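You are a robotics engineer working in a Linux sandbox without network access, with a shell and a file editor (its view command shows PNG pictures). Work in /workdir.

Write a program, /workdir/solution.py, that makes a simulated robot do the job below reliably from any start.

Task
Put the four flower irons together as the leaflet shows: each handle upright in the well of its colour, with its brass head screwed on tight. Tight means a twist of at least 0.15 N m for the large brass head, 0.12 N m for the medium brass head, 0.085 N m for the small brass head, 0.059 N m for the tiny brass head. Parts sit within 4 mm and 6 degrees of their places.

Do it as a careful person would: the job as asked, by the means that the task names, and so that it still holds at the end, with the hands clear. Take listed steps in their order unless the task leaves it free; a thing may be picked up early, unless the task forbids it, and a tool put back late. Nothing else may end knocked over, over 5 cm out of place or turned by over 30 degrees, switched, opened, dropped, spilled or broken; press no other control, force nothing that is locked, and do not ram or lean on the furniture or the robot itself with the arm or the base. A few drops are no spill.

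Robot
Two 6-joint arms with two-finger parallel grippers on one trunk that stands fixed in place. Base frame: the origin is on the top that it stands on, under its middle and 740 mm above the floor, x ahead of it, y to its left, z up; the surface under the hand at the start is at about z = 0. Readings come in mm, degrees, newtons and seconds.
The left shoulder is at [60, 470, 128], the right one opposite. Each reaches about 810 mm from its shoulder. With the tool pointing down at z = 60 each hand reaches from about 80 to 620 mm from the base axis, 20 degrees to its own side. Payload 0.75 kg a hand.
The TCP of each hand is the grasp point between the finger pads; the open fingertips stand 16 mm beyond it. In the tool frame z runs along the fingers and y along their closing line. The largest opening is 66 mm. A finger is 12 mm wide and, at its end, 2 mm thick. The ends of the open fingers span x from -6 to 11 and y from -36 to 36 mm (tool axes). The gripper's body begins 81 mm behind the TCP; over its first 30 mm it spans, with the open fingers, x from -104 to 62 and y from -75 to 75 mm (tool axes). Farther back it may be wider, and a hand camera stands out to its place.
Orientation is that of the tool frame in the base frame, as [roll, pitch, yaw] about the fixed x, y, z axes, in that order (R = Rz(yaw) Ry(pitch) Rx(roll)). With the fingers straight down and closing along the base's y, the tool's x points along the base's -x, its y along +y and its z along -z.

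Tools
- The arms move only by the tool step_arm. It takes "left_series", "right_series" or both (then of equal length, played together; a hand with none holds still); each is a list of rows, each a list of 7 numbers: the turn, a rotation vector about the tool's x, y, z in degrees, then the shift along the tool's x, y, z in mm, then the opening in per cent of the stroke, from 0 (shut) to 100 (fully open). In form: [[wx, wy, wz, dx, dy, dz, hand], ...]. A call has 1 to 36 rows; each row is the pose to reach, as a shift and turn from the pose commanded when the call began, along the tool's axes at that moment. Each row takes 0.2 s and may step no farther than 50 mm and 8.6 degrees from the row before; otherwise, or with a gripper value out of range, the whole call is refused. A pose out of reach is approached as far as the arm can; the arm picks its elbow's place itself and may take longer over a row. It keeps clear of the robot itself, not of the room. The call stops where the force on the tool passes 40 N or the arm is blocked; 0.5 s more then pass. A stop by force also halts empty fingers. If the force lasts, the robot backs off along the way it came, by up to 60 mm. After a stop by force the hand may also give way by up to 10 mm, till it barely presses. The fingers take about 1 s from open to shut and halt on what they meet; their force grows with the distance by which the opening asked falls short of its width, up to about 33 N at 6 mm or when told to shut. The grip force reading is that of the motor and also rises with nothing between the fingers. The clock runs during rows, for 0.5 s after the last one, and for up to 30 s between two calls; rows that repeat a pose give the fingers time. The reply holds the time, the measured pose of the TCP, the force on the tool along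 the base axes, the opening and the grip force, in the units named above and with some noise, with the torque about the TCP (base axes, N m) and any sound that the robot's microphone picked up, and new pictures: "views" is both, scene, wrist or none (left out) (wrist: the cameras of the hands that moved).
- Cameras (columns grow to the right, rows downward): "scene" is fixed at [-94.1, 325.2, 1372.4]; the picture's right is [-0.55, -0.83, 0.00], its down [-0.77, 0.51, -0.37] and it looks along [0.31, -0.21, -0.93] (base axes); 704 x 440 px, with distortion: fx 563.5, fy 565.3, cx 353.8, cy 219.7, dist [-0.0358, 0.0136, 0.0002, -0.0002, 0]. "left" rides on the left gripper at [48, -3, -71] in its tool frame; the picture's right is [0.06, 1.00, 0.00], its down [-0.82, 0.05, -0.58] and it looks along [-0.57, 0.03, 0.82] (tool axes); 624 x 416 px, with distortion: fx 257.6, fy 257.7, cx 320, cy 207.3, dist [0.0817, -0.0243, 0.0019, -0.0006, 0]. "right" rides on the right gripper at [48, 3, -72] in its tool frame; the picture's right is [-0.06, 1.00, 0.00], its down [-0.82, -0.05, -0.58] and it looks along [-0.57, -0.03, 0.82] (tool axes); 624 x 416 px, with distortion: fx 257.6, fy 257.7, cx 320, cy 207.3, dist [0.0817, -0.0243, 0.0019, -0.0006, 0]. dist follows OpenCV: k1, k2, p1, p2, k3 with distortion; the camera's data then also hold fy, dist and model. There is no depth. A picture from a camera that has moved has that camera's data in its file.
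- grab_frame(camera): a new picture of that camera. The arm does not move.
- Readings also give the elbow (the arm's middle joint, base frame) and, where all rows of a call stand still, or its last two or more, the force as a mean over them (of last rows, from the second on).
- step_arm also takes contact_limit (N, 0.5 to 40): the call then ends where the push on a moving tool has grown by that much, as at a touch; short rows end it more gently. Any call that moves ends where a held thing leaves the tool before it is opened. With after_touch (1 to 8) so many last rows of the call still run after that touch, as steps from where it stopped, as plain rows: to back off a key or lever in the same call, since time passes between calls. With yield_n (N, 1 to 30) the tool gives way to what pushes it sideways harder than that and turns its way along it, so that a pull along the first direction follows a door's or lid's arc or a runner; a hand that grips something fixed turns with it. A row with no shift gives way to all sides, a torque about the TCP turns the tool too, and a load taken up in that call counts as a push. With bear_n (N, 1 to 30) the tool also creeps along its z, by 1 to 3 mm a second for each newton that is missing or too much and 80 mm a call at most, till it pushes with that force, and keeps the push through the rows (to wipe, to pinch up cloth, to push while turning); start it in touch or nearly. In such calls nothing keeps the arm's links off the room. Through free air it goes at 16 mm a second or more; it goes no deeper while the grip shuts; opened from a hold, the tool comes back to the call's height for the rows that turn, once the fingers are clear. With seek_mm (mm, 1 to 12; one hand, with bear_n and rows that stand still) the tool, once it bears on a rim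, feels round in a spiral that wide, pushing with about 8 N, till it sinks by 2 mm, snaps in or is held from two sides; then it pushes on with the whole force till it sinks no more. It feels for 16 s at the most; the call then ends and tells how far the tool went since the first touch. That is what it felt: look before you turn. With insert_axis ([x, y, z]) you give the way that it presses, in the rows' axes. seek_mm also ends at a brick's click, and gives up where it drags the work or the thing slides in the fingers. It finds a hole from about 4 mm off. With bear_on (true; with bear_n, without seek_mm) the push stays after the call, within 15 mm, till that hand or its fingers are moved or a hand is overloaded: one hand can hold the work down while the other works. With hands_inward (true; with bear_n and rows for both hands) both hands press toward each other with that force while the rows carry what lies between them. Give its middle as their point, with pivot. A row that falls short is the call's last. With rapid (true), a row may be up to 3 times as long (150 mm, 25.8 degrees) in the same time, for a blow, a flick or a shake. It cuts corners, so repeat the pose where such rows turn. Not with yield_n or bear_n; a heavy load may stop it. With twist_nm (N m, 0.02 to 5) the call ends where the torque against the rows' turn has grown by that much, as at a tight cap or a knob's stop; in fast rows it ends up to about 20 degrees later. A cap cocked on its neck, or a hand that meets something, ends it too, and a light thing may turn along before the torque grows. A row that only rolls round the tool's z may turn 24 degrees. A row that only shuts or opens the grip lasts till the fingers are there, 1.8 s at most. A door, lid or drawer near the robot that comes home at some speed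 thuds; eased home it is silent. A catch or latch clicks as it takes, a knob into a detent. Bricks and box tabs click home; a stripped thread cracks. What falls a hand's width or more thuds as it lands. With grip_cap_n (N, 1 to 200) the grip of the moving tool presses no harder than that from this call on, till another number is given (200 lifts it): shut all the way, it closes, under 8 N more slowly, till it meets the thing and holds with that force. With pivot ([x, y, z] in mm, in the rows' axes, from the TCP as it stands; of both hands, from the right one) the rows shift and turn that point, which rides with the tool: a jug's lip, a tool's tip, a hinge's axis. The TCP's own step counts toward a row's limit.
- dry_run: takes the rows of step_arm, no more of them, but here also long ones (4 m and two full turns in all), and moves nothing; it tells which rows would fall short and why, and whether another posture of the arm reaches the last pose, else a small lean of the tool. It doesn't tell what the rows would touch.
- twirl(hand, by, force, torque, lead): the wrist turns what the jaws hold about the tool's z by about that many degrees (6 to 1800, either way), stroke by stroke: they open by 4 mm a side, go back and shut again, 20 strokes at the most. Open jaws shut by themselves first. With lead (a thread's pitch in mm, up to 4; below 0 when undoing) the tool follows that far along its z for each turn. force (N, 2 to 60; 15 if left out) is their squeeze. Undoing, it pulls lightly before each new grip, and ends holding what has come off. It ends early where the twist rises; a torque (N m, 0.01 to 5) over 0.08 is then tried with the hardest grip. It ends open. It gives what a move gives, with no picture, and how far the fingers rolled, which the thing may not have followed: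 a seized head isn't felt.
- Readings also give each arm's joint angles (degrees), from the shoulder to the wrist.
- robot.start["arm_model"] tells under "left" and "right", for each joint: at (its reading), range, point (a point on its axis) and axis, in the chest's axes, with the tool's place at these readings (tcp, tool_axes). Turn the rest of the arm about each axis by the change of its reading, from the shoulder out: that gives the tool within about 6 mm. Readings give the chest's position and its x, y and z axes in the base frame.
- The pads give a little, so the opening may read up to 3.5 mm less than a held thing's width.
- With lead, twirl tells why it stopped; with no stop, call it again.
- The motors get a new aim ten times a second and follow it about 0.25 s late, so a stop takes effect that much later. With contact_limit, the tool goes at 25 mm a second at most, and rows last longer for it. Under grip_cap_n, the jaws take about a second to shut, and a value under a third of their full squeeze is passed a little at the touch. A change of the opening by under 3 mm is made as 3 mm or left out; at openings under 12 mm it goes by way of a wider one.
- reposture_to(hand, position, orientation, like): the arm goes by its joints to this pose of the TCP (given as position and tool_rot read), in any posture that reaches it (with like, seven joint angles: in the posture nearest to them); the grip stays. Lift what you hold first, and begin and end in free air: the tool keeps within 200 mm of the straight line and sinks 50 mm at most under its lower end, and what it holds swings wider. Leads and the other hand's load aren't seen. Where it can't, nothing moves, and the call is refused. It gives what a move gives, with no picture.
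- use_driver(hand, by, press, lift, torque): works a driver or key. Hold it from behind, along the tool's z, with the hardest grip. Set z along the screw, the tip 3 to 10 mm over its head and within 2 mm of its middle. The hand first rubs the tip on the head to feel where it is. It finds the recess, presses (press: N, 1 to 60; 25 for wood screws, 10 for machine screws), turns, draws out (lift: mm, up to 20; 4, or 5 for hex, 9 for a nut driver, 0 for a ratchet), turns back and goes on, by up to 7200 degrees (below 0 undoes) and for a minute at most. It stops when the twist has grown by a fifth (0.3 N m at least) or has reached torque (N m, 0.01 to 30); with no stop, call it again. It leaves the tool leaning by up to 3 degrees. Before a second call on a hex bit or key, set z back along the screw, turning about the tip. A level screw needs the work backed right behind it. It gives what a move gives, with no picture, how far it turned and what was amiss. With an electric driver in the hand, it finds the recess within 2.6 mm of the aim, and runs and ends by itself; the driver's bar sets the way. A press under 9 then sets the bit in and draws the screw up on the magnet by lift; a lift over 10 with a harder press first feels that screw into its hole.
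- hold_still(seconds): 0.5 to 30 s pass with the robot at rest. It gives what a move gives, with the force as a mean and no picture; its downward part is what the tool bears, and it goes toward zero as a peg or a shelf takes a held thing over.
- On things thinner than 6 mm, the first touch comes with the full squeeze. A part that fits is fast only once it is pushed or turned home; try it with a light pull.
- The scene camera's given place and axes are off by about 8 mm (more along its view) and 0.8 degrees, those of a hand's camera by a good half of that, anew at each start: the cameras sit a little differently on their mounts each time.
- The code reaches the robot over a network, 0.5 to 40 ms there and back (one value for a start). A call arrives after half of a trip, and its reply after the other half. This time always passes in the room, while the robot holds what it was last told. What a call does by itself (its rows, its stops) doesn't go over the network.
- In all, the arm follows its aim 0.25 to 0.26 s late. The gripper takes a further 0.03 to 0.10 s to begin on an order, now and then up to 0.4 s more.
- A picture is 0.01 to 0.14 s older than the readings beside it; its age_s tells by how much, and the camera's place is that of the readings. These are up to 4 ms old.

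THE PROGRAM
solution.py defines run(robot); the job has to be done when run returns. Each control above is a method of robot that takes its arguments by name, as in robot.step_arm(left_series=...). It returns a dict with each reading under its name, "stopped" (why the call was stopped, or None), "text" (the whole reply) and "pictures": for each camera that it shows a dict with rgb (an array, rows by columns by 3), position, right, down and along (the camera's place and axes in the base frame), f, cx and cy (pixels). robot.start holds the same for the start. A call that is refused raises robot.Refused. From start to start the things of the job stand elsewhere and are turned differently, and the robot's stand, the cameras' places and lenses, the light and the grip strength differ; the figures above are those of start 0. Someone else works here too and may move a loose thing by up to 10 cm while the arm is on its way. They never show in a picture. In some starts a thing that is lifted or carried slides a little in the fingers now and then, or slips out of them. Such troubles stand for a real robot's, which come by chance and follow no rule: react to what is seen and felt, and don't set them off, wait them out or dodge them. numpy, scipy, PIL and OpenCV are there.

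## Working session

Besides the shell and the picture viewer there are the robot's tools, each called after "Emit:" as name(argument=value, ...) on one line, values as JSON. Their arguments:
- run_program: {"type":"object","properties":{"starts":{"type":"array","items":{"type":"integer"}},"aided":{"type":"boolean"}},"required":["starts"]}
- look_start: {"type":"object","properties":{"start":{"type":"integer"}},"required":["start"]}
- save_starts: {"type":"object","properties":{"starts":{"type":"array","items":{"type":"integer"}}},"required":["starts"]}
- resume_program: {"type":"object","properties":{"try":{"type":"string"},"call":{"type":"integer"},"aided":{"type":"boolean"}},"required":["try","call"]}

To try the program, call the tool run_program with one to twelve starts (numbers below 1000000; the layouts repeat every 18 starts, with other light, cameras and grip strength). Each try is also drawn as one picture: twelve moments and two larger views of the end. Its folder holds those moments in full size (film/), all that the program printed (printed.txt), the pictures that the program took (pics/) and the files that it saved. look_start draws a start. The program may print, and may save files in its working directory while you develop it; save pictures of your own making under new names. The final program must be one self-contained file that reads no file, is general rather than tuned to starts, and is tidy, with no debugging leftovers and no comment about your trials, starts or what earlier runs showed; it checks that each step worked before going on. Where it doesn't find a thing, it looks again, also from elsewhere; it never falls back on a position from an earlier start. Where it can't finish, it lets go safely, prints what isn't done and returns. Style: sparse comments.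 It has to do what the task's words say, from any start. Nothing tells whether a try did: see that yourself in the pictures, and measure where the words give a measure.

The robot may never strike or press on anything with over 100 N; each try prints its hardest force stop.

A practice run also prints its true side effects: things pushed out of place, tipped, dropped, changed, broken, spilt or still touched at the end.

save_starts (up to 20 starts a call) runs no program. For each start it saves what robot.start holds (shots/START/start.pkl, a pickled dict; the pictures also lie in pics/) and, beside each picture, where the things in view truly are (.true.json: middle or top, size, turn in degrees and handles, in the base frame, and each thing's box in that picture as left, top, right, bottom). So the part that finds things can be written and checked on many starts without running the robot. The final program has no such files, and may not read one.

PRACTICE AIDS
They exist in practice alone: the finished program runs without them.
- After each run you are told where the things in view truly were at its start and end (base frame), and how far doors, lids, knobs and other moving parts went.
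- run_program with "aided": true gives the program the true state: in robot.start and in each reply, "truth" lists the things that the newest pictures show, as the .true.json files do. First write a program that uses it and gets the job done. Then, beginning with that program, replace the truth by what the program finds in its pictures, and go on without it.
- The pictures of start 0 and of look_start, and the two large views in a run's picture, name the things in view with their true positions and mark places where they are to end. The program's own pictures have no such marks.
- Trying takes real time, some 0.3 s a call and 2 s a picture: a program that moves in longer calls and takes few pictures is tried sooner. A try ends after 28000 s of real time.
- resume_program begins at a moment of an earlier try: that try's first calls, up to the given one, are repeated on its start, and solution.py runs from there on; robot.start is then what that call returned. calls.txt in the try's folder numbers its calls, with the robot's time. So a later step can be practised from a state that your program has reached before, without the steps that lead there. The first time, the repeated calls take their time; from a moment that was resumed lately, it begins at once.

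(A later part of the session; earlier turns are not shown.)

```bash
cd /workdir; cat src/h_bench.py src/i_plan.py
```

```text
# --------------------------------------------------------------- the bench

GAZE = unit([-0.3, 0, 0.94])  # a line of sight that passes the fingertips, in the tool frame
HOME = (200, 400, 300, 0, 0)  # x, outward y, z, heading, pitch
STAND_VIEWS = [(260, 40, 290, 0, -5), (300, -20, 290, 0, -5), (220, 100, 290, 0, -5), (310, 100, 270, 0, 0)]
SWEEP = [(300, 80, 270, -90, -10), (300, 320, 270, -90, 0), (300, 160, 270, 90, -10), (360, 480, 270, 90, -20),
         (420, 320, 270, 180, -20), (120, 320, 270, 180, -20)]


def station(arm, x, y, z, az, pitch):
    return reach(arm.sign, pose(tool_axes(arm.sign * az, pitch), [x, -arm.sign * y, z]))


class Bench:
    """What is known of the table, and how the arms get about and look round on it."""

    def __init__(self, robot):
        latest = {name: value for name, value in robot.start.items() if name != 'pictures'}
        self.arms = []
        self.arms += [Arm(robot, side, latest, self.arms) for side in ('left', 'right')]
        self.stand = self.block = self.leaflet = None
        self.handles = [Handle(colour) for colour in ('red', 'green', 'blue', 'yellow')]
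        self.heads = [Head('large', 38, 8, 0.15), Head('medium', 28, 6, 0.12),
                      Head('small', 22, 5, 0.085), Head('tiny', 16, 4, 0.059)]
        self.parts = self.handles + self.heads
        self.rack = np.full(2, 1e4)
        # After a failure, chance enters the choices, so that a new try differs.
        self.restless, self.rng = 0., np.random.default_rng(0)

    def other(self, arm):
        return self.arms[arm is self.arms[0]]

    def mate(self, part):
        return self.parts[self.parts.index(part) - 4]

    def well(self, part):
        return apply(self.stand, WELLS[self.parts.index(part) % 4])

    def place_of(self, part):
        """The part's pose in the finished set; a head's before it is screwed down."""
        butt = self.well(part) - WELL_DEPTH * Z
        if part in self.handles:
            return along(Z, butt)
        return along(-Z, butt + (Handle.LENGTH + part.length - 6) * Z)

    def seated(self, part, views):
        """The part's pose if the views show it in its place, upright or leaning in the well; else None."""
        butt = pose(p=self.well(part) - WELL_DEPTH * Z)
        leanings = [np.eye(4)] + [butt @ pose(turn(4 * heading(az))) @ inv(butt) for az in range(0, 360, 60)]
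        mm = 5 if part in self.heads else 2.5
        return refit(part, self.place_of(part), views, np.array([mm, mm, 4]), 3, starts=leanings)

    def in_place(self, part):
        if part.lost or part.T is None:
            return False
        place = self.place_of(part)
        miss = (part.T - place)[:3, 3]
        across, height, tilt = (9, 6, 11) if part in self.handles else (26, 10, 25)
        return norm(miss[:2]) < across and abs(miss[2]) < height and angle(part.T[:3, 2], place[:3, 2]) < tilt

    def loose(self):
        in_hand = [arm.part for arm in self.arms]
        return [part for part in self.parts if part not in in_hand and not self.in_place(part)]

    # ---- obstacles and moves

    def woodwork(self):
        return [upright_box(T, size) for T, size in ((self.stand, STAND_SIZE), (self.block, BLOCK_SIZE)) if T is not None]

    def boxes(self):
        foot, width = (pose(p=[395, 30, 0]), 700) if self.leaflet is None else (self.leaflet, LEAFLET_WIDTH + 20)
        beyond = [upright_box(pose(p=[300, side * 950, 0]), (1200, 600, 100)) for side in (-1, 1)]
        return self.woodwork() + beyond + [(foot @ pose(turn(25 * Y)) @ pose(p=[60, 0, 145]), (120, width, 320)),
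                                           upright_box(foot @ pose(p=[340, 0, 0]), (400, 1600, 65))]

    def body(self, arm, q=None):
        return arm_spheres(arm.sign, arm.q if q is None else q, arm.spheres())

    def room(self, arm, hand=None, without=(), other_at=None):
        things = [carried(part.T, part.spheres) for part in self.parts if part.T is not None and part not in without]
        return Room(arm.sign, arm.spheres() if hand is None else hand, self.boxes(),
                    np.concatenate([FIXTURES, self.body(self.other(arm), other_at), *things]))

    def go(self, arm, q):
        """Takes the arm to these joint angles; the other one makes way if it is free to."""
        if q is None:
            raise Trouble('a pose is out of reach')
        other = self.other(arm)
        if not other.anchored and sphere_gaps(self.body(arm, q), self.body(other)).min() < 25:
            self.park(other)
        try:
            path = self.room(arm).route(arm.q, q)
        except Trouble:
            if other.anchored or self.parked(other):
                raise
            self.park(other)
            path = self.room(arm).route(arm.q, q)
        arm.follow(path, 1 if arm.part is None else 0.7, rest=2)

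    def parked(self, arm):
        return abs(arm.q - station(arm, *HOME)).max() < 4

    def park(self, arm):
        if not self.parked(arm):
            arm.follow(self.room(arm).route(arm.q, station(arm, *HOME)), 1 if arm.part is None else 0.7)

    # ---- looking

    def look(self, arm):
        view = arm.look()
        view.boxes = self.woodwork()
        return view

    def look_from(self, arm, q):
        """A view from these joint angles, or None if the arm cannot get there."""
        if q is None or (self.room(arm, other_at=station(self.other(arm), *HOME)).clearance(q) < 15).any():
            return None
        self.go(arm, q)
        return self.look(arm)

    def viewpoints(self, arm, target, ranges=((210, 0),)):
        """Joint angles and lines of sight of all free views of a point; ranges holds distance and spin."""
        other = self.other(arm)
        room, found = self.room(arm, other_at=None if other.part else station(other, *HOME)), []
        for az, pitch, (distance, spin) in itertools.product(range(-180, 180, 15), (-20, -5, 10, 25, 40), ranges):
            R = tool_axes(az, pitch, spin)
            eye = target - distance * R @ GAZE
            q = reach(arm.sign, pose(R, eye - R @ arm.mount[:3, 3]))
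            if q is not None and (room.clearance(q) > [22, 70]).all():
                if room.gaps(chain(eye, target - 45 * R @ GAZE, 6)).min() > 0:
                    found.append((q, R @ GAZE))
        return found

    def view_of(self, target, arms, cost=lambda sight: 0, distance=210):
        """A view of a point from where it costs least."""
        offers = [(cost(sight) + norm((q - arm.q) * JOINT_LEVER) / 1000 + strain(q), arm, q)
                  for arm in arms for q, sight in self.viewpoints(arm, target, ((distance, 0), (distance + 50, 0)))]
        if not offers:
            raise Trouble('there is no free view')
        _, arm, q = min(offers, key=lambda offer: offer[0])
        self.go(arm, q)
        return self.look(arm)

    def views_round(self, target, count, distance, cost=lambda sight: 0):
        """Views of a point from different sides, as far as there are any."""
        views = []

        def sameness(sight):
            return cost(sight) + sum(3 * max(sight @ unit(target - view.eye), 0) ** 8 for view in views)

        with contextlib.suppress(Trouble):
            while len(views) < count:
                views.append(self.view_of(target, self.arms, sameness, distance))
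        return views

    def sight(self, view):
        """Adds a view of the stand to the calibration, if it fits what is known."""
        arm, early = view.arm, len(view.arm.sightings) < 2
        centre, span = ((290, 30), 150) if self.stand is None else (self.stand[:2, 3], 40 if early else 14)
        sighting = sight_stand(view, centre, span)
        if sighting is None:
            dbg('no sighting')  #DBG
            return
        stand = view.T @ inv(sighting[0]) if self.stand is None else self.stand
        change = twist(inv(view.T) @ stand @ sighting[0])
        dbg('sighting', change)  #DBG
        if norm(change[:3]) < (12 if early else 3) and norm(change[3:]) < (55 if early else 15):
            arm.sightings.append((view.motors, view.on_tool, *sighting))
            self.stand = calibrate(self.arms, stand)

    def learn_arm(self, arm):
        """Calibrates an arm and its camera on the stand. Returns the views."""
        views = []
        for place in STAND_VIEWS:
            place = place + self.restless * self.rng.normal(size=5) * [40, 40, 0, 20, 5]
            if not arm.sightings and (view := self.look_from(arm, station(arm, *place))):
                views.append(view)
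                self.sight(view)
        if not arm.sightings:
            raise Trouble('the stand was not found')
        arm.gain = white_balance([arm.locate(views[-1])], self.stand)
        top = apply(self.stand, STAND_SIZE[2] * Z)
        Q = np.array([q for q, _ in self.viewpoints(arm, top, ((175, 0), (220, -25), (220, 25), (260, 0)))])
        Q, weights, spread = Q[abs(Q[:, 3]) < 100], np.array([2, 2, 1.5, 1, 1.5, 0.7]), [arm.q]
        for _ in range(14):
            spread.append(Q[norm((Q[:, None] - spread) * weights).min(1).argmax()])
        for batch in (spread[1:8], spread[8:]):
            while batch and len(arm.sightings) < 8:
                self.go(arm, batch.pop(int(np.argmin(norm((batch - arm.q) * weights)))))
                views.append(self.look(arm))
                self.sight(views[-1])
        if len(arm.sightings) < 4:
            raise Trouble('the stand was not seen well enough')
        arm.gain = white_balance([arm.locate(view) for view in views], self.stand)
        return views

    def sweep(self, arm):
        """Views of the arm's half of the table."""
        return [view for place in SWEEP if (view := self.look_from(arm, station(arm, *place)))]

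    def survey(self):
        views, self.stand = [], None
        for arm in self.arms:
            arm.forget()
            self.park(arm)
        for arm in self.arms:
            views += self.learn_arm(arm) + self.sweep(arm)
            self.park(arm)
        views = [view.arm.locate(view) for view in views]
        self.leaflet = find_leaflet(views)
        self.note_block(views)
        for part, T in find_parts(views, self.parts, self).items():
            part.T, part.lost = T, False
        places = [apply(handle.T, 66 * Z)[:2] for handle in self.handles if not handle.lost]
        self.rack = np.mean(places, 0) if places else self.rack

    def note_block(self, views):
        block = find_block(views, self.stand, self.rack)
        self.block = self.block if block is None else block
        for view in views:
            view.boxes = self.woodwork()

    def verify(self, part, T):
        """Whether close views from two sides agree that the part is at about T. If so, it is noted there."""
        part.T = T
        views = self.views_round(apply(T, part.length * (0.3 if part in self.heads else 0.6) * Z), 2, 170,
                                 lambda sight: 2 * (sight @ T[:3, 2]) ** 2)
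        part.T = None
        if len(views) == 2:
            fits = max(([best_fit(part, M, [view], 15, 12) for view in views] for M in part.lookalikes(T)),
                       key=lambda fits: fits[0][1] + fits[1][1])
            (A, first), (B, second) = fits
            a, b = apply(A, part.middle * Z), apply(B, part.middle * Z)
            skew = abs((a - b) @ unit(np.cross(a - views[0].eye, b - views[1].eye)))
            dbg('#   verify', part.name, A[:3, 3], A[:3, 2], 'shares %.2f %.2f' % (first, second), 'apart', a - b, 'skew %.1f' % skew, true_place(part, A))  #DBG
            if min(first, second) > 0.42 and first + second > 1.15 and norm(a - b) < 22 and skew < 9:
                part.T, part.lost = best_fit(part, blend(A, B, 0.5), views, 8, 6)[0], False
        return not part.lost

    def wider_views(self, last):
        """An ever longer list of views: round the last known place, of the table, round the woodwork."""
        views = []
        if last is not None:
            views += self.views_round(last[:3, 3] * [1, 1, 0] + 30 * Z, 3, 270)
            yield views
        for arm in sorted(self.arms, key=lambda arm: 0 if last is None else arm.sign * last[1, 3]):
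            self.park(self.other(arm))
            views += self.sweep(arm)
            yield views
        self.note_block(views)
        for (T, size), end in itertools.product(self.woodwork(), (-1, 1)):
            views += self.views_round(apply(T, [0, end * size[1] / 3, size[2] / 2]), 3, 270)
            yield views

    def search(self, part):
        """Finds a part that is not where it was thought to be."""
        last, place, refuted = part.T, self.place_of(part), []
        dbg('# search', part.name, None if last is None else last[:3, 3])  #DBG
        may_be_home = part in self.handles or self.in_place(self.mate(part))
        if may_be_home and (last is None or norm((last - place)[:3, 3]) < 30) and self.verify(part, place):
            return
        part.T = None
        for views in self.wider_views(last):
            for score, T in likely_poses(views, part, self)[:3]:
                if all(norm((T - M)[:3] @ [0, 0, part.length / 2, 1]) > 12 for M in refuted):
                    dbg('#   candidate %.2f' % score, len(views))  #DBG
                    if self.verify(part, T):
                        return
                    refuted.append(T)
        raise Trouble(f'the {part.name} was not found')

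    def vacant(self, P):
        """Whether a lost part may be at these places."""
        free = np.ones(len(P), bool)
        for T, size in self.woodwork():
            free &= (abs(apply(inv(T), P)) > size / 2).any(1)
        for part in self.parts:
            if not part.lost and part.T is not None:
                free &= sphere_gaps(np.c_[P, np.zeros(len(P))], carried(part.T, part.spheres)) > 3
        if self.leaflet is not None:
            x, y, z = apply(inv(self.leaflet), P).T
            free &= (x < 0.45 * z - 8) | (abs(y) > LEAFLET_WIDTH / 2 + 5)
        return free

    def at_rest(self, part, T, mm, degrees):
        """T as the part would rest there, and by how much its place and axis may differ from that."""
        lying = part.lying(T)
        if lying is not None:
            return lying, np.array([mm, mm, 0.8 if part in self.heads else 3]), np.array([degrees, degrees, 1.5])
        if self.block is not None and part in self.heads:
            ball = apply(inv(self.block), T[:3, 3])
            if (abs(ball[:2]) < BLOCK_SIZE[:2] / 2).all() and ball[2] > BLOCK_SIZE[2] + part.ball + 10:
                return along(-Z, T[:3, 3]), mm, 0.5
        return T, mm, degrees

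    def track(self, part, view, mm, degrees):
        """Updates a resting part's pose from a close view; it is lost if that does not show it."""
        T, mm, degrees = self.at_rest(part, part.T, mm, degrees)
        T = refit(part, T, [view], mm, degrees)
        part.lost = T is None
        if not part.lost:
            part.T = pose(swing(part.T[:3, 2], T[:3, 2]) @ part.T[:3, :3], T[:3, 3])


# ------------------------------------------------------------ choosing poses

Option = collections.namedtuple('Option', 'cost arm pose width opening spheres', defaults=(None,) * 3)
THREAD_START = 12.  # degrees by which a head is turned to catch the thread
STROKE = 320.
DETOUR = 4.  # the cost of laying a part down and taking it anew


def cheapest(options):
    return min(options, key=lambda option: option.cost, default=None)


def spun(T, degrees):
    return T @ pose(turn(degrees * Z))


def rating(arm, room, poses, least=3.):
    """The cost of moving through these tool poses; infinite if one is out of reach or has a gap under least."""
    Q = []
    for T in poses:
        Q.append(reach(arm.sign, T))
        if Q[-1] is None or abs(Q[-1] - Q[0]).max() > 70:
            return np.inf
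    gaps = np.full(2, np.inf)
    for q in Q:
        gaps = np.minimum(gaps, room.clearance(q))
        if gaps.min() < least:
            return np.inf
    return 24 / (gaps[0] + 5) + 4 * ramp(gaps[1], 2, -2) + 1.5 * max(map(strain, Q)) + abs(Q[0][3]) / 120


def downward(arm, point, back):
    """The most upright pose that points at a point from back mm away, wound back for a stroke, and its tilt."""
    az = azimuth(point - shoulder(arm.sign))
    for tilt in range(0, 19, 2):
        q = reach(arm.sign, backed(pose(tool_axes(az, tilt), point), back))
        if q is not None:
            return forward(arm.sign, np.r_[q[:5], -arm.sign * STROKE / 2]), tilt
    return None, None


class Planner(Bench):
    """Chooses arms and tool poses."""

    def lone_room(self, arm, opening, without):
        return self.room(arm, hand_spheres(opening), without, station(self.other(arm), *HOME))

    def offer(self, options, cost, *rest):
        if cost < np.inf:
            options.append(Option(cost + self.restless * self.rng.random(), *rest))

    def lifted(self, part, G):
        """The tool's pose when it has drawn the part from where it lies or stands."""
        axis = part.T[:3, 2]
        return shifted(G, 65 * (axis * np.sign(axis[2]) if abs(axis[2]) > 0.7 else Z))

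    def grasps(self, arm, part, hold, width):
        options = []
        for margin, shallow, cost in ((22, 0, 0), (13, 0, 0.8), (13, 4, 1.6)):
            room = self.lone_room(arm, width + margin, [part])
            for spin in range(0, 360, 8):
                G = backed(spun(part.T, spin) @ inv(hold), shallow)
                if G[2, 2] < -0.15:
                    self.offer(options, cost + 3 * abs(G[2, 1]) + rating(arm, room, [
                        G, backed(G, 25), backed(G, 70), self.lifted(part, G)], -1.5), arm, G, width, width + margin)
        return options

    def placings(self, arm, part, hold, width, least=0.):
        options, place = [], self.place_of(part)
        room = self.lone_room(arm, width + 20, [part, self.mate(part)] if part in self.heads else [part])
        hand = hand_spheres(width + 20)
        for spin in range(0, 360, 10):
            G = spun(place, spin) @ inv(hold)
            last = spun(place, spin + THREAD_START * (part in self.heads)) @ inv(hold)
            poses = [G, shifted(G, (40 if part in self.heads else 65) * Z), last, backed(last, 38)]
            cost = rating(arm, room, poses, least)
            if cost < np.inf:
                S = np.concatenate([arm_spheres(arm.sign, reach(arm.sign, T), hand) for T in poses])
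                self.offer(options, cost, arm, G, width, width + 20, S)
        return options

    def steadyings(self, arm, handle):
        """Ways to hold a handle that stands in its well."""
        options = []
        for s, extra in ((handle.BULGE, 0), (handle.WAIST, 2)):
            width = 2 * handle.radius(s)
            room = self.lone_room(arm, width + 20, [handle, self.mate(handle)])
            for slant, spin in itertools.product((97, 105, 112, 120, 135, -120, -135), range(0, 360, 10)):
                G = spun(self.place_of(handle), spin) @ inv(hold_at(s, slant))
                cost = extra + abs(abs(slant) - 105) / 30 + 3 * (slant < 0) + rating(arm, room, [G, backed(G, 38)])
                if cost < np.inf:
                    S = arm_spheres(arm.sign, reach(arm.sign, G), hand_spheres(width))
                    self.offer(options, cost, arm, G, width, width + 20, S)
        return options

    def twirlings(self, arm, head):
        options, opening = [], 2 * head.ball + 14
        hand = hand_spheres(opening)
        G, tilt = downward(arm, head.T[:3, 3], 7)
        if G is not None and tilt <= 10 and downward(arm, head.T[:3, 3], 45)[0] is not None:
            poses = [spun(G, roll) for roll in np.linspace(0, STROKE, 9)]
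            room = self.lone_room(arm, opening, [head, self.mate(head)])
            cost = tilt / 2 + max(rating(arm, room, [T]) for T in poses)
            if cost < np.inf:
                self.offer(options, cost, arm, G, 2 * head.ball, opening,
                           np.concatenate([arm_spheres(arm.sign, reach(arm.sign, T), hand) for T in poses]))
        return options

    def team(self, workers, holders, crosswise=0.):
        """The cheapest pair in which the arms keep apart, with its cost; crosswise rates the cameras' angle."""
        best = (np.inf, None, None)
        for a, b in sorted(itertools.product(workers, holders), key=lambda pair: pair[0].cost + pair[1].cost):
            if a.cost + b.cost > best[0]:
                break
            eyes = [unit((apply(o.pose, o.arm.mount[:3, 3]) - b.pose[:3, 3])[:2]) for o in (a, b)]
            cost = a.cost + b.cost + crosswise * (eyes[0] @ eyes[1]) ** 2
            if cost < best[0] and (gap := sphere_gaps(a.spheres, b.spheres).min()) > 8:
                best = min(best, (cost + 10 / gap, a, b), key=lambda pair: pair[0])
        return best

    def direct_grasp(self, part):
        """The best grasp with which the part can be put straight in its place, or None."""
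        options = []
        for arm in self.arms:
            holders = None
            for cost, hold, width, fits in part.holds():
                grasp = cheapest(self.grasps(arm, part, hold, width)) if fits else None
                if grasp is None or options and cost + grasp.cost > cheapest(options).cost - 0.5:
                    continue
                placings = self.placings(arm, part, hold, width, 3)
                if part in self.heads and placings:
                    holders = holders or self.steadyings(self.other(arm), self.mate(part))
                    cost += self.team(placings, holders, 3)[0]
                else:
                    cost += min([placing.cost for placing in placings], default=np.inf)
                self.offer(options, cost + grasp.cost, grasp.arm, grasp)
        return cheapest(options).pose if options else None

    def any_grasp(self, part):
        return cheapest(grasp._replace(cost=grasp.cost + cost) for arm in self.arms
                        for cost, hold, width, _ in part.holds() for grasp in self.grasps(arm, part, hold, width))

    def best_grasp(self, part):
        """The grasp to take the part with, and whether that is only to lay it down where it is easier to take."""
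        direct = self.direct_grasp(part)
        detour = self.any_grasp(part) if direct is None or direct.cost > DETOUR + 2 else None
        if detour is not None and (direct is None or detour.cost + DETOUR < direct.cost):
            return detour, True
        return direct, False

    def boxed_in(self, part):
        """Whether the part will be much harder to take when its turn comes than it is now."""
        order = [p for handle in self.handles for p in (handle, self.mate(handle))]
        earlier = order[:order.index(part)]
        poses = [p.T for p in earlier]
        try:
            for p in earlier:
                p.T = self.place_of(p)
            later, detour = self.best_grasp(part)
        finally:
            for p, T in zip(earlier, poses):
                p.T = T
        if later is not None and later.cost < DETOUR:
            return False
        now = self.any_grasp(part)
        dbg('# boxed in?', part.name, later and later.cost, detour, now and now.cost)  #DBG
        return now is not None and (later is None or later.cost > now.cost + (1 if detour else DETOUR))

    def free_spot(self, arm):
        """A tool pose that lays the held part on the open table; steeply only if it must."""
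        part, room = arm.part, self.lone_room(arm, arm.width + 14, [])
        favourite, wells = np.array([320, 200 if part in self.handles else -250]), apply(self.stand, WELLS)[:, :2]
        for slope in (0, 25, 50):
            options = []
            for az in range(0, 360, 30):
                T = part.lying(along(heading(az), part.girth * Z))
                if slope:
                    axis = turn(az * Z) @ turn(slope * Y) @ X
                    T = along(axis, (3 - part.length * axis[2]) * Z)
                G = min((spun(T, spin) @ inv(arm.hold) for spin in range(0, 360, 6)), key=lambda G: G[2, 2])
                for spot in itertools.product(range(150, 460, 50), range(-440, 441, 55), [1]):
                    gap = room.gaps(carried(shifted(T, spot), part.spheres)).min()
                    middle = apply(shifted(T, spot), part.length / 3 * Z)[:2]
                    cost = (60 / max(gap, 1) + norm(middle - favourite) / 200 + 4 * ramp(norm(middle - self.rack), 220, 160)
                            + 3 * ramp(norm(middle - wells).min(), 170, 70) + 2 * ramp(norm(middle), 260, 150))
                    if gap > 22 and (not options or cost < cheapest(options).cost):
                        P = shifted(G, spot)
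                        self.offer(options, cost + rating(arm, room, [P, backed(P, 45), shifted(P, 70 * Z)], -1.5), arm, P)
            if options:
                return cheapest(options).pose
        raise Trouble(f'there is no room to lay the {part.name} down')
```

```bash
cd /workdir; cat src/j_job.py src/z_run.py; cat dev/dbghead.py dev/dbgtail.py
```

```text
# ------------------------------------------------------------------- the job

class Job(Planner):

    upset = False

    # ---- taking and letting go

    def pick(self, part, grasp):
        """Takes a part up. Returns False if it turns out to lie so that it needs another grasp."""
        arm, G = grasp.arm, grasp.pose
        hold = inv(G) @ part.T
        s = apply(inv(hold), PAD)[2]
        dbg('# pick', part.name, arm.side, 'cost %.1f' % grasp.cost, 'axis', hold[:3, 2], 'tool z', G[:3, 2], grasp.opening)  #DBG
        self.park(self.other(arm))
        arm.grip(grasp.opening)
        self.go(arm, reach(arm.sign, backed(G, 70)))
        for back, mm, tolerance, tries in ((25, 10, 4, 1), (0, 4, 2, 3)):
            self.track(part, self.look(arm), mm, 8)
            change = twist(inv(grasp.pose) @ part.T @ inv(hold))
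            if part.lost or norm(change[:3]) > 15 or norm(change[3:]) > 16:
                dbg('# moved', part.lost, change)  #DBG
                arm.move(backed(G, 70))
                return False
            G = part.T @ inv(hold)
            miss = arm.settle(backed(G, back), np.zeros(3), tolerance, tries, touching=back == 0)
        if miss < 9:
            arm.grip(0)
        if abs(arm.width + 1.5 - grasp.width) > 5:
            part.lost = True
            raise Trouble(f'the fingers missed the {part.name}')
        up, before = self.lifted(part, arm.T), arm.T
        arm.part, arm.hold, part.T = part, inv(arm.T) @ part.T, None
        arm.hold[1, 3] -= apply(arm.hold, s * Z)[1]
        arm.move(up, 0.3)
        if not self.check_hold(arm):
            arm.move(before, 0.3, touching=True)
            self.let_go(arm, 14)
            part.lost = True
            raise Trouble(f'the {part.name} is not seen in the fingers')
        return True

    def check_hold(self, arm):
        """Sees how the part sits in the fingers now. Returns the view, or None if it does not show the part."""
        part, view = arm.part, self.look(arm)
        if part in self.heads and arm.width > 1.5 * part.ball:
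            # From behind its ball, a head's slant cannot be told.
            mm, degrees, starts = [2, 0.7, 1], [0.1, 3, 0.1], pivots(0)
        else:
            mm, degrees, starts = [4, 0.7, 4], [12, 3, 12], pivots(0, -20, 20, -40, 40)
        hold, share = best_fit(part, arm.hold, [view.seen_from(view.tool)], mm, degrees, True, starts)
        dbg('    hold', hold[:3, 3], hold[:3, 2], 'slant', np.degrees(np.arctan2(-hold[0, 2], hold[2, 2])), 'w', arm.width, share)  #DBG
        if share > 0.3:
            arm.hold = pose(swing(arm.hold[:3, 2], hold[:3, 2]) @ arm.hold[:3, :3], hold[:3, 3])
            return view

    def let_go(self, arm, margin=20):
        if arm.part is not None and arm.part.T is None:
            arm.part.T = arm.T @ arm.hold
        arm.part = None
        arm.grip(arm.width + margin)
        arm.move(backed(arm.T, 38))

    def lay_down(self, arm):
        part, G = arm.part, self.free_spot(arm)
        dbg('# lay down', arm.part.name, G[:3, 3])  #DBG
        self.go(arm, reach(arm.sign, shifted(G, 70 * Z)))
        arm.move(shifted(G, 15 * Z))
        arm.settle(G, np.zeros(3), 3, 2, touching=True)
        self.let_go(arm, 14)
        self.track(part, self.look(arm), 10, 12)

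    def take(self, part, only_aside=False):
        """Takes a part up so that it can be put in its place, and returns the arm; or only lays it aside."""
        for _ in range(6):
            if part.lost:
                self.search(part)
            grasp, detour = (self.any_grasp(part), True) if only_aside else self.best_grasp(part)
            if grasp is None:
                part.lost = True
                raise Trouble(f'the {part.name} cannot be reached')
            if self.pick(part, grasp):
                if detour:
                    self.lay_down(grasp.arm)
                if only_aside or not detour:
                    return grasp.arm
        raise Trouble(f'no grasp suits the {part.name}')

    def hover(self, arm, plan, height):
        """Brings the held part over its place, anew if it slides on the way. Returns the tool's pose for the place."""
        for _ in range(3):
            placing, before = plan(), arm.hold
            if placing is None:
                break
            dbg('# hover', 'cost %.1f' % placing.cost, 'tool z', placing.pose[:3, 2])  #DBG
            self.go(arm, reach(arm.sign, shifted(placing.pose, height * Z)))
            if not self.check_hold(arm):
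                break
            if angle(before[:3, 2], arm.hold[:3, 2]) < 7 and norm((before - arm.hold)[:3, 3]) < 14:
                return placing.pose
        raise Trouble(f'the {arm.part.name} sits badly in the fingers')

    def aimed(self, arm, G, s, target):
        """G, changed so that the held part is upright with the point s of its axis at target."""
        axis, upright = G[:3, :3] @ arm.hold[:3, 2], self.place_of(arm.part)[:3, 2]
        if angle(axis, upright) > 16:
            raise Trouble(f'the {arm.part.name} has turned in the fingers')
        R = swing(axis, upright) @ G[:3, :3]
        return pose(R, target - R @ apply(arm.hold, s * Z))

    def steady(self, handle, option):
        """Holds a handle in its well. Returns the tool's pose."""
        arm, hold = option.arm, inv(option.pose) @ self.place_of(handle)
        s = apply(inv(hold), PAD)[2]
        dbg('# steady', handle.name, arm.side, 'cost', option.cost, 'tool z', option.pose[:3, 2])  #DBG
        arm.grip(option.opening)
        self.go(arm, reach(arm.sign, backed(option.pose, 38)))
        seen = refit(handle, self.place_of(handle), [self.look(arm)], 4, 2)
        if seen is None:
            handle.lost = True
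            raise Trouble(f'the {handle.name} is not in its well')
        miss = (seen - self.place_of(handle))[:3] @ [0, 0, s, 1]
        arm.settle(shifted(option.pose, np.clip(miss, -7, 7)), np.zeros(3), 3, 2)
        arm.grip(0)
        if abs(arm.width - option.width) > 6:
            raise Trouble(f'the fingers missed the {handle.name}')
        arm.part, arm.hold = handle, hold
        return arm.T

    def leave_standing(self, arm, T):
        """Lets go of a steadied handle with the tool at T."""
        arm.settle(T, PAD, np.array([1.5, 1.5, 4]))
        self.let_go(arm)

    # ---- a handle into its well

    def place_handle(self, handle):
        well, butt = self.well(handle), np.zeros(3)
        for part in self.loose():
            if part is not handle and part.T is not None and sphere_gaps(
                    carried(part.T, part.spheres), chain(well, well + 40 * Z, WELL_RADIUS)).min() < 2:
                self.take(part, only_aside=True)
        arm = self.take(handle)
        G, watcher = self.hover(arm, lambda: cheapest(self.placings(arm, handle, arm.hold, arm.width)), 65), self.other(arm)
        arm.move(self.aimed(arm, G, 0, well + 14 * Z), rest=1)
        view = self.view_of(well + 35 * Z, [watcher], lambda sight: 3 * (1 - abs(sight @ G[:3, 1])), 190)
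        for attempt in range(8):
            seen = refit(handle, arm.T @ arm.hold, [view], 4, 5)
            if seen is not None:
                arm.hold = inv(arm.T) @ seen
            target = well + 3 * min(attempt // 2, 1) * heading(137 * attempt)
            dbg('    butt', apply(arm.T, arm.hold[:3, 3]) - well, (arm.T @ arm.hold)[:3, 2])  #DBG
            arm.settle(self.aimed(arm, G, 0, target + 7 * Z), arm.hold[:3, 3], np.array([2, 2, 4]))
            arm.move(self.aimed(arm, G, 0, target - 16 * Z), 0.25, touching=True)
            dbg('    butt', apply(arm.T, arm.hold[:3, 3]) - well)  #DBG
            if apply(arm.T, arm.hold[:3, 3])[2] < well[2] - 8:
                break
            arm.move(self.aimed(arm, G, 0, well + 14 * Z), 0.25, rest=1)
            self.check_hold(arm)
            view = self.look(watcher)
        else:
            raise Trouble(f'the {handle.name} does not go into its well')
        arm.move(self.aimed(arm, G, 0, well - WELL_DEPTH * Z), 0.25, touching=True)
        arm.push(-5 * Z)
        dbg('    butt', apply(arm.T, arm.hold[:3, 3]) - well)  #DBG
        self.let_go(arm)
        self.confirm(handle, self.look(watcher))

    def confirm(self, part, view):
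        """Checks in a view that the part is in its place."""
        place = self.place_of(part)
        part.T = self.seated(part, [view])
        part.lost = part.T is None
        dbg('# confirm', part.name, None if part.lost else ((part.T - place)[:3, 3], angle(part.T[:3, 2], place[:3, 2])))  #DBG
        if not self.in_place(part):
            part.T, part.lost = place, True
            raise Trouble(f'the {part.name} is not in its place')

    # ---- a head onto its handle

    def set_head(self, head):
        handle = self.mate(head)
        arm = self.take(head)
        holder = self.other(arm)

        def team(holdings):
            return self.team(self.placings(arm, head, arm.hold, arm.width), holdings, 3)

        holding = team(self.steadyings(holder, handle))[2]
        if holding is None:
            raise Trouble(f'the {head.name} sits badly in the fingers')
        stance = self.steady(handle, holding)
        G = self.hover(arm, lambda: team([holding])[1], 40)
        checkpoint('over', (self, head, G))  #DBG
        self.find_thread(arm, G)
        self.let_go(arm)
        self.leave_standing(holder, stance)
        self.confirm(head, self.look(arm))

    def find_thread(self, arm, G):
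        head, handle, holder, misses = arm.part, self.mate(arm.part), self.other(arm), 0
        bore = apply(handle.T, handle.LENGTH * Z)
        from_holder = bore - holder.T[:3, 3]
        for attempt in range(16):
            arm.settle(self.aimed(arm, G, head.length, bore + 12 * Z), apply(arm.hold, head.length * Z), 4, 2)
            before, expected = bore, holder.T[:3, 3] + from_holder
            bore = expected + np.clip(self.gauge(arm, bore) - expected, [-14, -14, -9], [14, 14, 9])
            if norm(bore - before) < 5 and angle((arm.T @ arm.hold)[:3, 2], -Z) < 4 + attempt / 2:
                self.peck(arm, G, bore + min(0.3 * max(misses - 2, 0), 2.5) * heading(137 * misses))
                if self.caught(arm):
                    return
                misses += 1
        raise Trouble(f'the {head.name} does not go into its handle')

    def gauge(self, arm, bore):
        """Where the handle's bore is for the arm that holds the head, as both hands' cameras see it."""
        head, handle = arm.part, self.mate(arm.part)
        above, below = self.check_hold(arm), self.look(self.other(arm))
        T = arm.T @ arm.hold
        starts = [arm.T @ P @ inv(arm.T) for P in pivots(0, -12, 12, -24, 24)] + [pose(p=z * Z) for z in (-6, 6)]
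        stem, body = refit(head, T, [below], 4, 12, True, starts), refit(handle, handle.T, [below], 4, 2, True)
        if above is not None and stem is not None:
            planes = unit([np.cross(M[:3, 2], M[:3, 3] - view.eye) for M, view in ((T, above), (stem, below))])
            T[:3, :3] = swing(T[:3, 2], np.linalg.solve(200 * planes.T @ planes + np.eye(3), T[:3, 2])) @ T[:3, :3]
            arm.hold = inv(arm.T) @ T
        if above is None or not head.stud_shows(arm.hold, 0) or abs(arm.width - 2 * head.ball) > 5:
            raise Trouble(f'the {head.name} has shifted in the fingers')
        tip, seen = apply(T, head.length * Z), find_bore(above, bore, head.stud + 0.3)
        clues = [(np.diag([1 / 4, 1 / 4, 1 / 3]), tip - bore)]
        if seen is not None:
            clues.append((above.across(seen) / [[0.4], [1.5]], tip - seen))
        if stem is not None and body is not None:
            clues.append((below.across(bore) / [[0.5], [1]],
                          apply(stem, head.length * Z) - apply(body, handle.LENGTH * Z)))
        offset = np.linalg.solve(sum(A.T @ A for A, _ in clues), sum(A.T @ A @ d for A, d in clues))
        dbg('#   gauge', offset, 'bore', tip - offset, 'clues', len(clues), 'res %.1f' % max(abs(A @ (d - offset)).max() for A, d in clues), 'tilt %.1f' % angle(T[:3, 2], -Z), true_offset(head, handle, T))  #DBG
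        return tip - offset

    def peck(self, arm, G, bore):
        """Tries the stud in the bore and turns it on a little."""
        tip = apply(arm.hold, arm.part.length * Z)

        def height():
            dbg('      tip', apply(arm.T, tip) - bore, 'F', arm.reading('wrist_force'))  #DBG
            return apply(arm.T, tip)[2] - bore[2]

        arm.settle(self.aimed(arm, G, arm.part.length, bore + 3 * Z), tip, np.array([0.9, 0.9, 3]), 3, touching=True)
        arm.push(-(height() + 9) * Z)
        for roll in (3, -6, 3):
            if height() > -4:
                arm.roll(roll)
        arm.push(-4 * Z)
        height()  #DBG
        pivot = pose(p=apply(arm.reported, tip))
        arm.play([pivot @ pose(turn(-THREAD_START * k / 4 * Z)) @ inv(pivot) @ arm.aim for k in (1, 2, 3, 4)])
        dbg('#      pecked', apply(arm.T, tip) - bore)  #DBG

    def caught(self, arm):
        """Whether the held head stays with its handle under a pull that well exceeds the joints' friction."""
        holder = self.other(arm)
        start, stance, width = arm.T, holder.T, holder.width
        arm.move(shifted(start, 10 * Z), 0.25, touching=True)
        for _ in range(6):
            arm.push(7 * Z)
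            lift = (holder.T - stance)[2, 3]
            gap = (arm.T - start)[2, 3] - lift
            dbg('#      rise %.1f' % gap, 'F', arm.reading('wrist_force'), 'lift %.1f holder %.1f' % (lift, holder.width - width))  #DBG
            dragged_through_fingers = abs(holder.width - width) > 0.8
            if dragged_through_fingers or gap < 2 and (lift > 4 or arm.reading('wrist_force')[2] < -11.5):
                break
            if gap > 5:
                return False
        arm.move(start, 0.25, touching=True)
        return True

    # ---- screwing a head tight

    def tighten(self, head):
        handle = self.mate(head)
        _, twirling, holding = min((self.team(self.twirlings(arm, head), self.steadyings(self.other(arm), handle))
                                    for arm in self.arms), key=lambda team: team[0])
        if twirling is None:
            raise Trouble(f'the {head.name} cannot be reached from above')
        arm, opening = twirling.arm, twirling.opening
        dbg('# tighten', head.name, arm.side, 'cost', twirling.cost, 'tool z', twirling.pose[:3, 2])  #DBG
        stance = self.steady(handle, holding)
        arm.grip(opening)
        self.go(arm, reach(arm.sign, downward(arm, head.T[:3, 3], 45)[0]))
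        G = downward(arm, self.place_of(head)[:3, 3] + self.lean_of(head, self.look(arm)), 7)[0]
        if G is None:
            raise Trouble(f'the {head.name} cannot be reached from above')
        # The squeeze is so light that the fingers slip on the ball before the handle slips in the other hand.
        squeeze, idle = min(26, 280 / head.ball), []
        for _ in range(9):
            idle += [arm.roll(degrees) for degrees in (10, 3, 3, 3)]
            arm.settle(spun(G, 19), 7 * Z, np.array([1.5, 1.5, 2.5]))
            arm.grip(0, squeeze)
            if abs(arm.width - 2 * head.ball) > 5:
                raise Trouble(f'the fingers missed the {head.name}')
            head.twist = self.stroke(arm, head, np.mean(idle))
            dbg('#    stroke idle %.3f twist %.3f' % (np.mean(idle), head.twist), 'w', arm.width, arm.T[:3, 3], true_turn(self, arm, head, handle) if head.twist else '')  #DBG
            arm.grip(opening)
            if head.tightened:
                break
            squeeze *= 1.3 if head.twist else 1
            for share in (0.5, 1):
                arm.roll(-share * (STROKE / 2 + arm.wound))
        else:
            raise Trouble(f'the {head.name} does not come tight')
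        arm.move(backed(arm.T, 38))
        self.leave_standing(holding.arm, stance)

    def stroke(self, arm, head, idle):
        """Turns the head until it resists, the fingers stray or the wrist is wound up. Returns the twist borne."""
        start, width = arm.T, arm.width
        while arm.wound < STROKE / 2 - 12 and norm((arm.T - start)[:2, 3]) < 6 and arm.width > width - 1.5:
            felt = arm.roll(min(47, STROKE / 2 - 6 - arm.wound)) - idle
            dbg('       felt', felt)  #DBG
            if felt > 0.8 * head.tight:
                felt = np.mean([arm.roll(1.5) for _ in range(5)]) - idle
                dbg('#      checked', felt)  #DBG
                if felt > 0.8 * head.tight:
                    return felt
        return 0.

    def from_above(self, sight):
        """The cost of a line of sight for seeing how an iron leans."""
        return abs(angle(sight, -Z) - 24) / 10 + 3 * abs(sight @ self.stand[:3, 1])

    def inspect(self, handle):
        """Looks at a finished iron, and sets it upright if it leans in its well."""
        head = self.mate(handle)
        for _ in range(4):
            views = self.views_round(self.place_of(head)[:3, 3], 2, 150, self.from_above)
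            if not views:
                raise Trouble(f'there is no free view of the {head.name}')
            dbg('#    leans', *[self.lean_of(head, view) for view in views], [v.arm.side for v in views])  #DBG
            lean = np.mean([self.lean_of(head, view) for view in views], 0)
            dbg('# lean', handle.name, lean, true_place(head, shifted(self.place_of(head), lean)))  #DBG
            if norm(lean) < 3:
                head.inspected = True
                return
            self.set_upright(handle)
        raise Trouble(f'the {handle.name} leans in its well')

    def set_upright(self, handle):
        """Tips a leaning iron back until the other hand's camera sees its ball over the well."""
        holding = cheapest(option for arm in self.arms for option in self.steadyings(arm, handle))
        if holding is None:
            raise Trouble(f'the {handle.name} cannot be reached')
        arm, watcher = holding.arm, self.other(holding.arm)
        head, height = self.mate(handle), apply(self.steady(handle, holding), PAD)[2]
        view = self.view_of(self.place_of(head)[:3, 3], [watcher], self.from_above, 150)
        for _ in range(6):
            lean = self.lean_of(head, view)
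            dbg('#    tipping', lean, true_place(self.mate(handle), shifted(self.place_of(self.mate(handle)), lean)))  #DBG
            if norm(lean) < 1.5:
                break
            R, target = swing(lean + 190 * Z, Z) @ arm.T[:3, :3], np.r_[(apply(arm.T, PAD) - lean / 2)[:2], height]
            arm.settle(pose(R, target - R @ PAD), PAD, np.array([0.8, 0.8, 2]), 2)
            view = self.look(watcher)
        self.let_go(arm)

    def lean_of(self, head, view):
        """How far the ball of a head on its handle is from the well's axis, seen from above."""
        place, seen = self.place_of(head)[:3, 3], self.seated(head, [view])
        if seen is None:
            head.lost = True
            raise Trouble(f'the {head.name} is not on its handle')
        return (view.at_height(view.project(seen[:3, 3]), place[2] - 2 * head.tightened) - place) * [1, 1, 0]

    # ---- the whole job

    def free_hands(self):
        """Lets go of whatever the hands hold, without dropping it, and parks them."""
        for arm in self.arms:
            if arm.part is not None and arm.width < 3:
                T = arm.T @ arm.hold
                arm.part.T, arm.part.lost, arm.part = T if arm.anchored else shifted(T, (20 - T[2, 3]) * Z), True, None
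        for arm in self.arms:
            if arm.part in self.heads and self.other(arm).anchored and self.caught(arm):
                arm.part.T = arm.T @ arm.hold
        for arm in sorted(self.arms, key=lambda arm: arm.part in self.handles):
            with contextlib.suppress(Trouble):
                self.get_clear(arm)
        for arm in sorted(self.arms, key=lambda arm: arm.part is not None):
            with contextlib.suppress(Trouble):
                if arm.part is None:
                    self.park(arm)
            if arm.part is not None:
                self.lay_down(arm)
        for arm in self.arms:
            self.park(arm)

    def get_clear(self, arm):
        """Lets go of a standing part, and draws the hand out of a tight place."""
        room, away = self.room(arm), backed(arm.T, 38) if arm.part is None else shifted(arm.T, 50 * Z)
        now, q = room.clearance(arm.q), inverse(arm.sign, away)
        better = (now < [12, 40]).any() and q is not None and room.clearance(q)[0] > min(now[0] - 1, 5)
        if arm.anchored or better and arm.part is None:
            self.let_go(arm, 18)
        elif better:
            arm.move(away, 0.3)

    def next_step(self, handle):
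        """Does the next step for one iron. Returns False when there is none."""
        head = self.mate(handle)
        checkpoint('step', self)  #DBG
        if handle.lost:
            self.search(handle)
        elif not self.in_place(handle):
            self.place_handle(handle)
        elif head.lost:
            self.search(head)
        elif not self.in_place(head):
            head.twist, head.inspected = 0., False
            self.set_head(head)
        elif not head.tightened:
            self.tighten(head)
        elif not head.inspected:
            self.inspect(handle)
        else:
            return False
        return True

    def assemble(self, handle):
        for _ in range(12):
            if not self.next_step(handle):
                return

    def prepare(self, part):
        if part.lost:
            self.search(part)
        if part in self.heads and not self.in_place(part) and self.boxed_in(part):
            self.take(part, only_aside=True)

    def persist(self, tries, task, *arguments):
        """Repeats a task until it works, and frees the hands after each failure. Returns whether it worked."""
        for failures in range(tries):
            self.restless = 0.4 * failures
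            try:
                if self.upset:
                    self.free_hands()
                self.upset = False
                task(*arguments)
                return True
            except Exception as mishap:
                self.upset = True
                print('Trouble:', mishap)
                dbg('# TROUBLE', mishap, '' if isinstance(mishap, Trouble) else __import__('traceback').format_exc())  #DBG
        return False

    def work(self):
        if self.persist(3, self.survey):
            for part in self.parts:
                self.persist(3, self.prepare, part)
            for handle in self.handles:
                self.persist(10, self.assemble, handle)
            for handle, head in zip(self.handles[:-1], self.heads):
                head.inspected = False
                self.persist(3, self.assemble, handle)
        self.persist(3, self.free_hands)
        self.report()

    def report(self):
        for handle, head in zip(self.handles, self.heads):
            if not self.in_place(handle):
                print(f'Not done: the {handle.name} is not in its well.')
            elif not self.in_place(head):
                print(f'Not done: the {head.name} is not on the {handle.name}.')
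            elif not head.tightened:
                print(f'Not done: the {head.name} is not tight.')
            else:
                print(f'The {head.name} is on the {handle.name}, tightened with {head.twist:.2f} N m.')


def run(robot):
    robot = wrap(robot)  #DBG
    Job(robot).work()
import pickle, os, time
np.set_printoptions(precision=2, suppress=True, linewidth=200)
_DBG = None
def dbg(*a):
    if _DBG: print(*a, file=_DBG, flush=True)
    elif os.environ.get('DBG'): print(*a)
def dbg_open():
    global _DBG
    _DBG = open('dbg.txt', 'w')

class Recorder:
    def __init__(self, robot):
        self._r = robot; self.start = robot.start; self.Refused = robot.Refused; self.n = 0; self.truth = {}
        self._f = open('rec.pkl', 'wb'); self._keep('start', {}, robot.start)
    def _keep(self, name, kw, r):
        for t in r.get('truth', []) or []: self.truth[t['name']] = t
        pickle.dump((self.n, name, kw, r), self._f); self._f.flush()
    def __getattr__(self, name):
        def f(**kw):
            self.n += 1
            r = getattr(self._r, name)(**kw); self._keep(name, kw, r)
            if name == 'grab_frame': dbg('   [call %d picture %s]' % (self.n, kw))
            return r
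        return f
    def __reduce__(self): return (_the_robot, ())
_ROBOT = None
def _the_robot(): return _ROBOT
class _Unp(pickle.Unpickler):
    def find_class(self, m, n):
        return globals()[n] if n in globals() and m.split('.')[0] not in ('numpy', 'scipy', 'builtins') else super().find_class(m, n)
def checkpoint(name, obj):
    import types, sys
    mod = types.ModuleType('ckpt'); sys.modules['ckpt'] = mod
    for k, v in list(globals().items()):
        if (isinstance(v, type) or k == '_the_robot') and getattr(v, '__module__', None) in (__name__, 'ckpt', 'builtins') and k[0] != '_' or k == '_the_robot':
            v.__module__ = 'ckpt'; setattr(mod, k, v)
    pickle.dump((obj, _ROBOT.n, _ROBOT.truth), open('ck_%s_%d.pkl' % (name, _ROBOT.n), 'wb')); dbg('=== checkpoint', name, 'call', _ROBOT.n)
def restore(path):
    obj, n, truth = _Unp(open(path, 'rb')).load(); _ROBOT.n = n; _ROBOT.truth = truth
    return obj
def wrap(robot):
    global _ROBOT
    dbg_open(); _ROBOT = Recorder(robot)
    return _ROBOT
def true_offset(head, handle, T):
    t = _ROBOT.truth if _ROBOT else {}
    a, b = t.get(head.name.replace(' ', ' brass ')), t.get(handle.name.replace(' ', ' iron '))
    if not a or not b: return ''
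    d = np.array(a['centre']) + (head.length - 29.25) * T[:3, 2] - np.array(b['centre']) - 66 * Z
    return 'TRUE %s tilts %s %s' % (d, a['tilt'], b['tilt'])
def true_turn(job, arm, head, handle):
    if not _ROBOT.truth: return ''
    arm.look(); t = _ROBOT.truth
    a, b = t.get(head.name.replace(' ', ' brass ')), t.get(handle.name.replace(' ', ' iron '))
    return 'TRUE head %s %s %s handle %s %s %s' % (a['centre'], a['yaw'], a['tilt'], b['centre'], b['yaw'], b['tilt'])
def true_place(part, T):
    t = (_ROBOT.truth if _ROBOT else {}).get(part.name.replace(' head', ' brass head').replace(' handle', ' iron handle'))
    if not t: return ''
    return 'TRUE off %s at %s tilt %s' % ((apply(T, (29.3 if 'head' in part.name else 66) * Z) - t['centre']).round(), t['centre'], t['tilt'])
```

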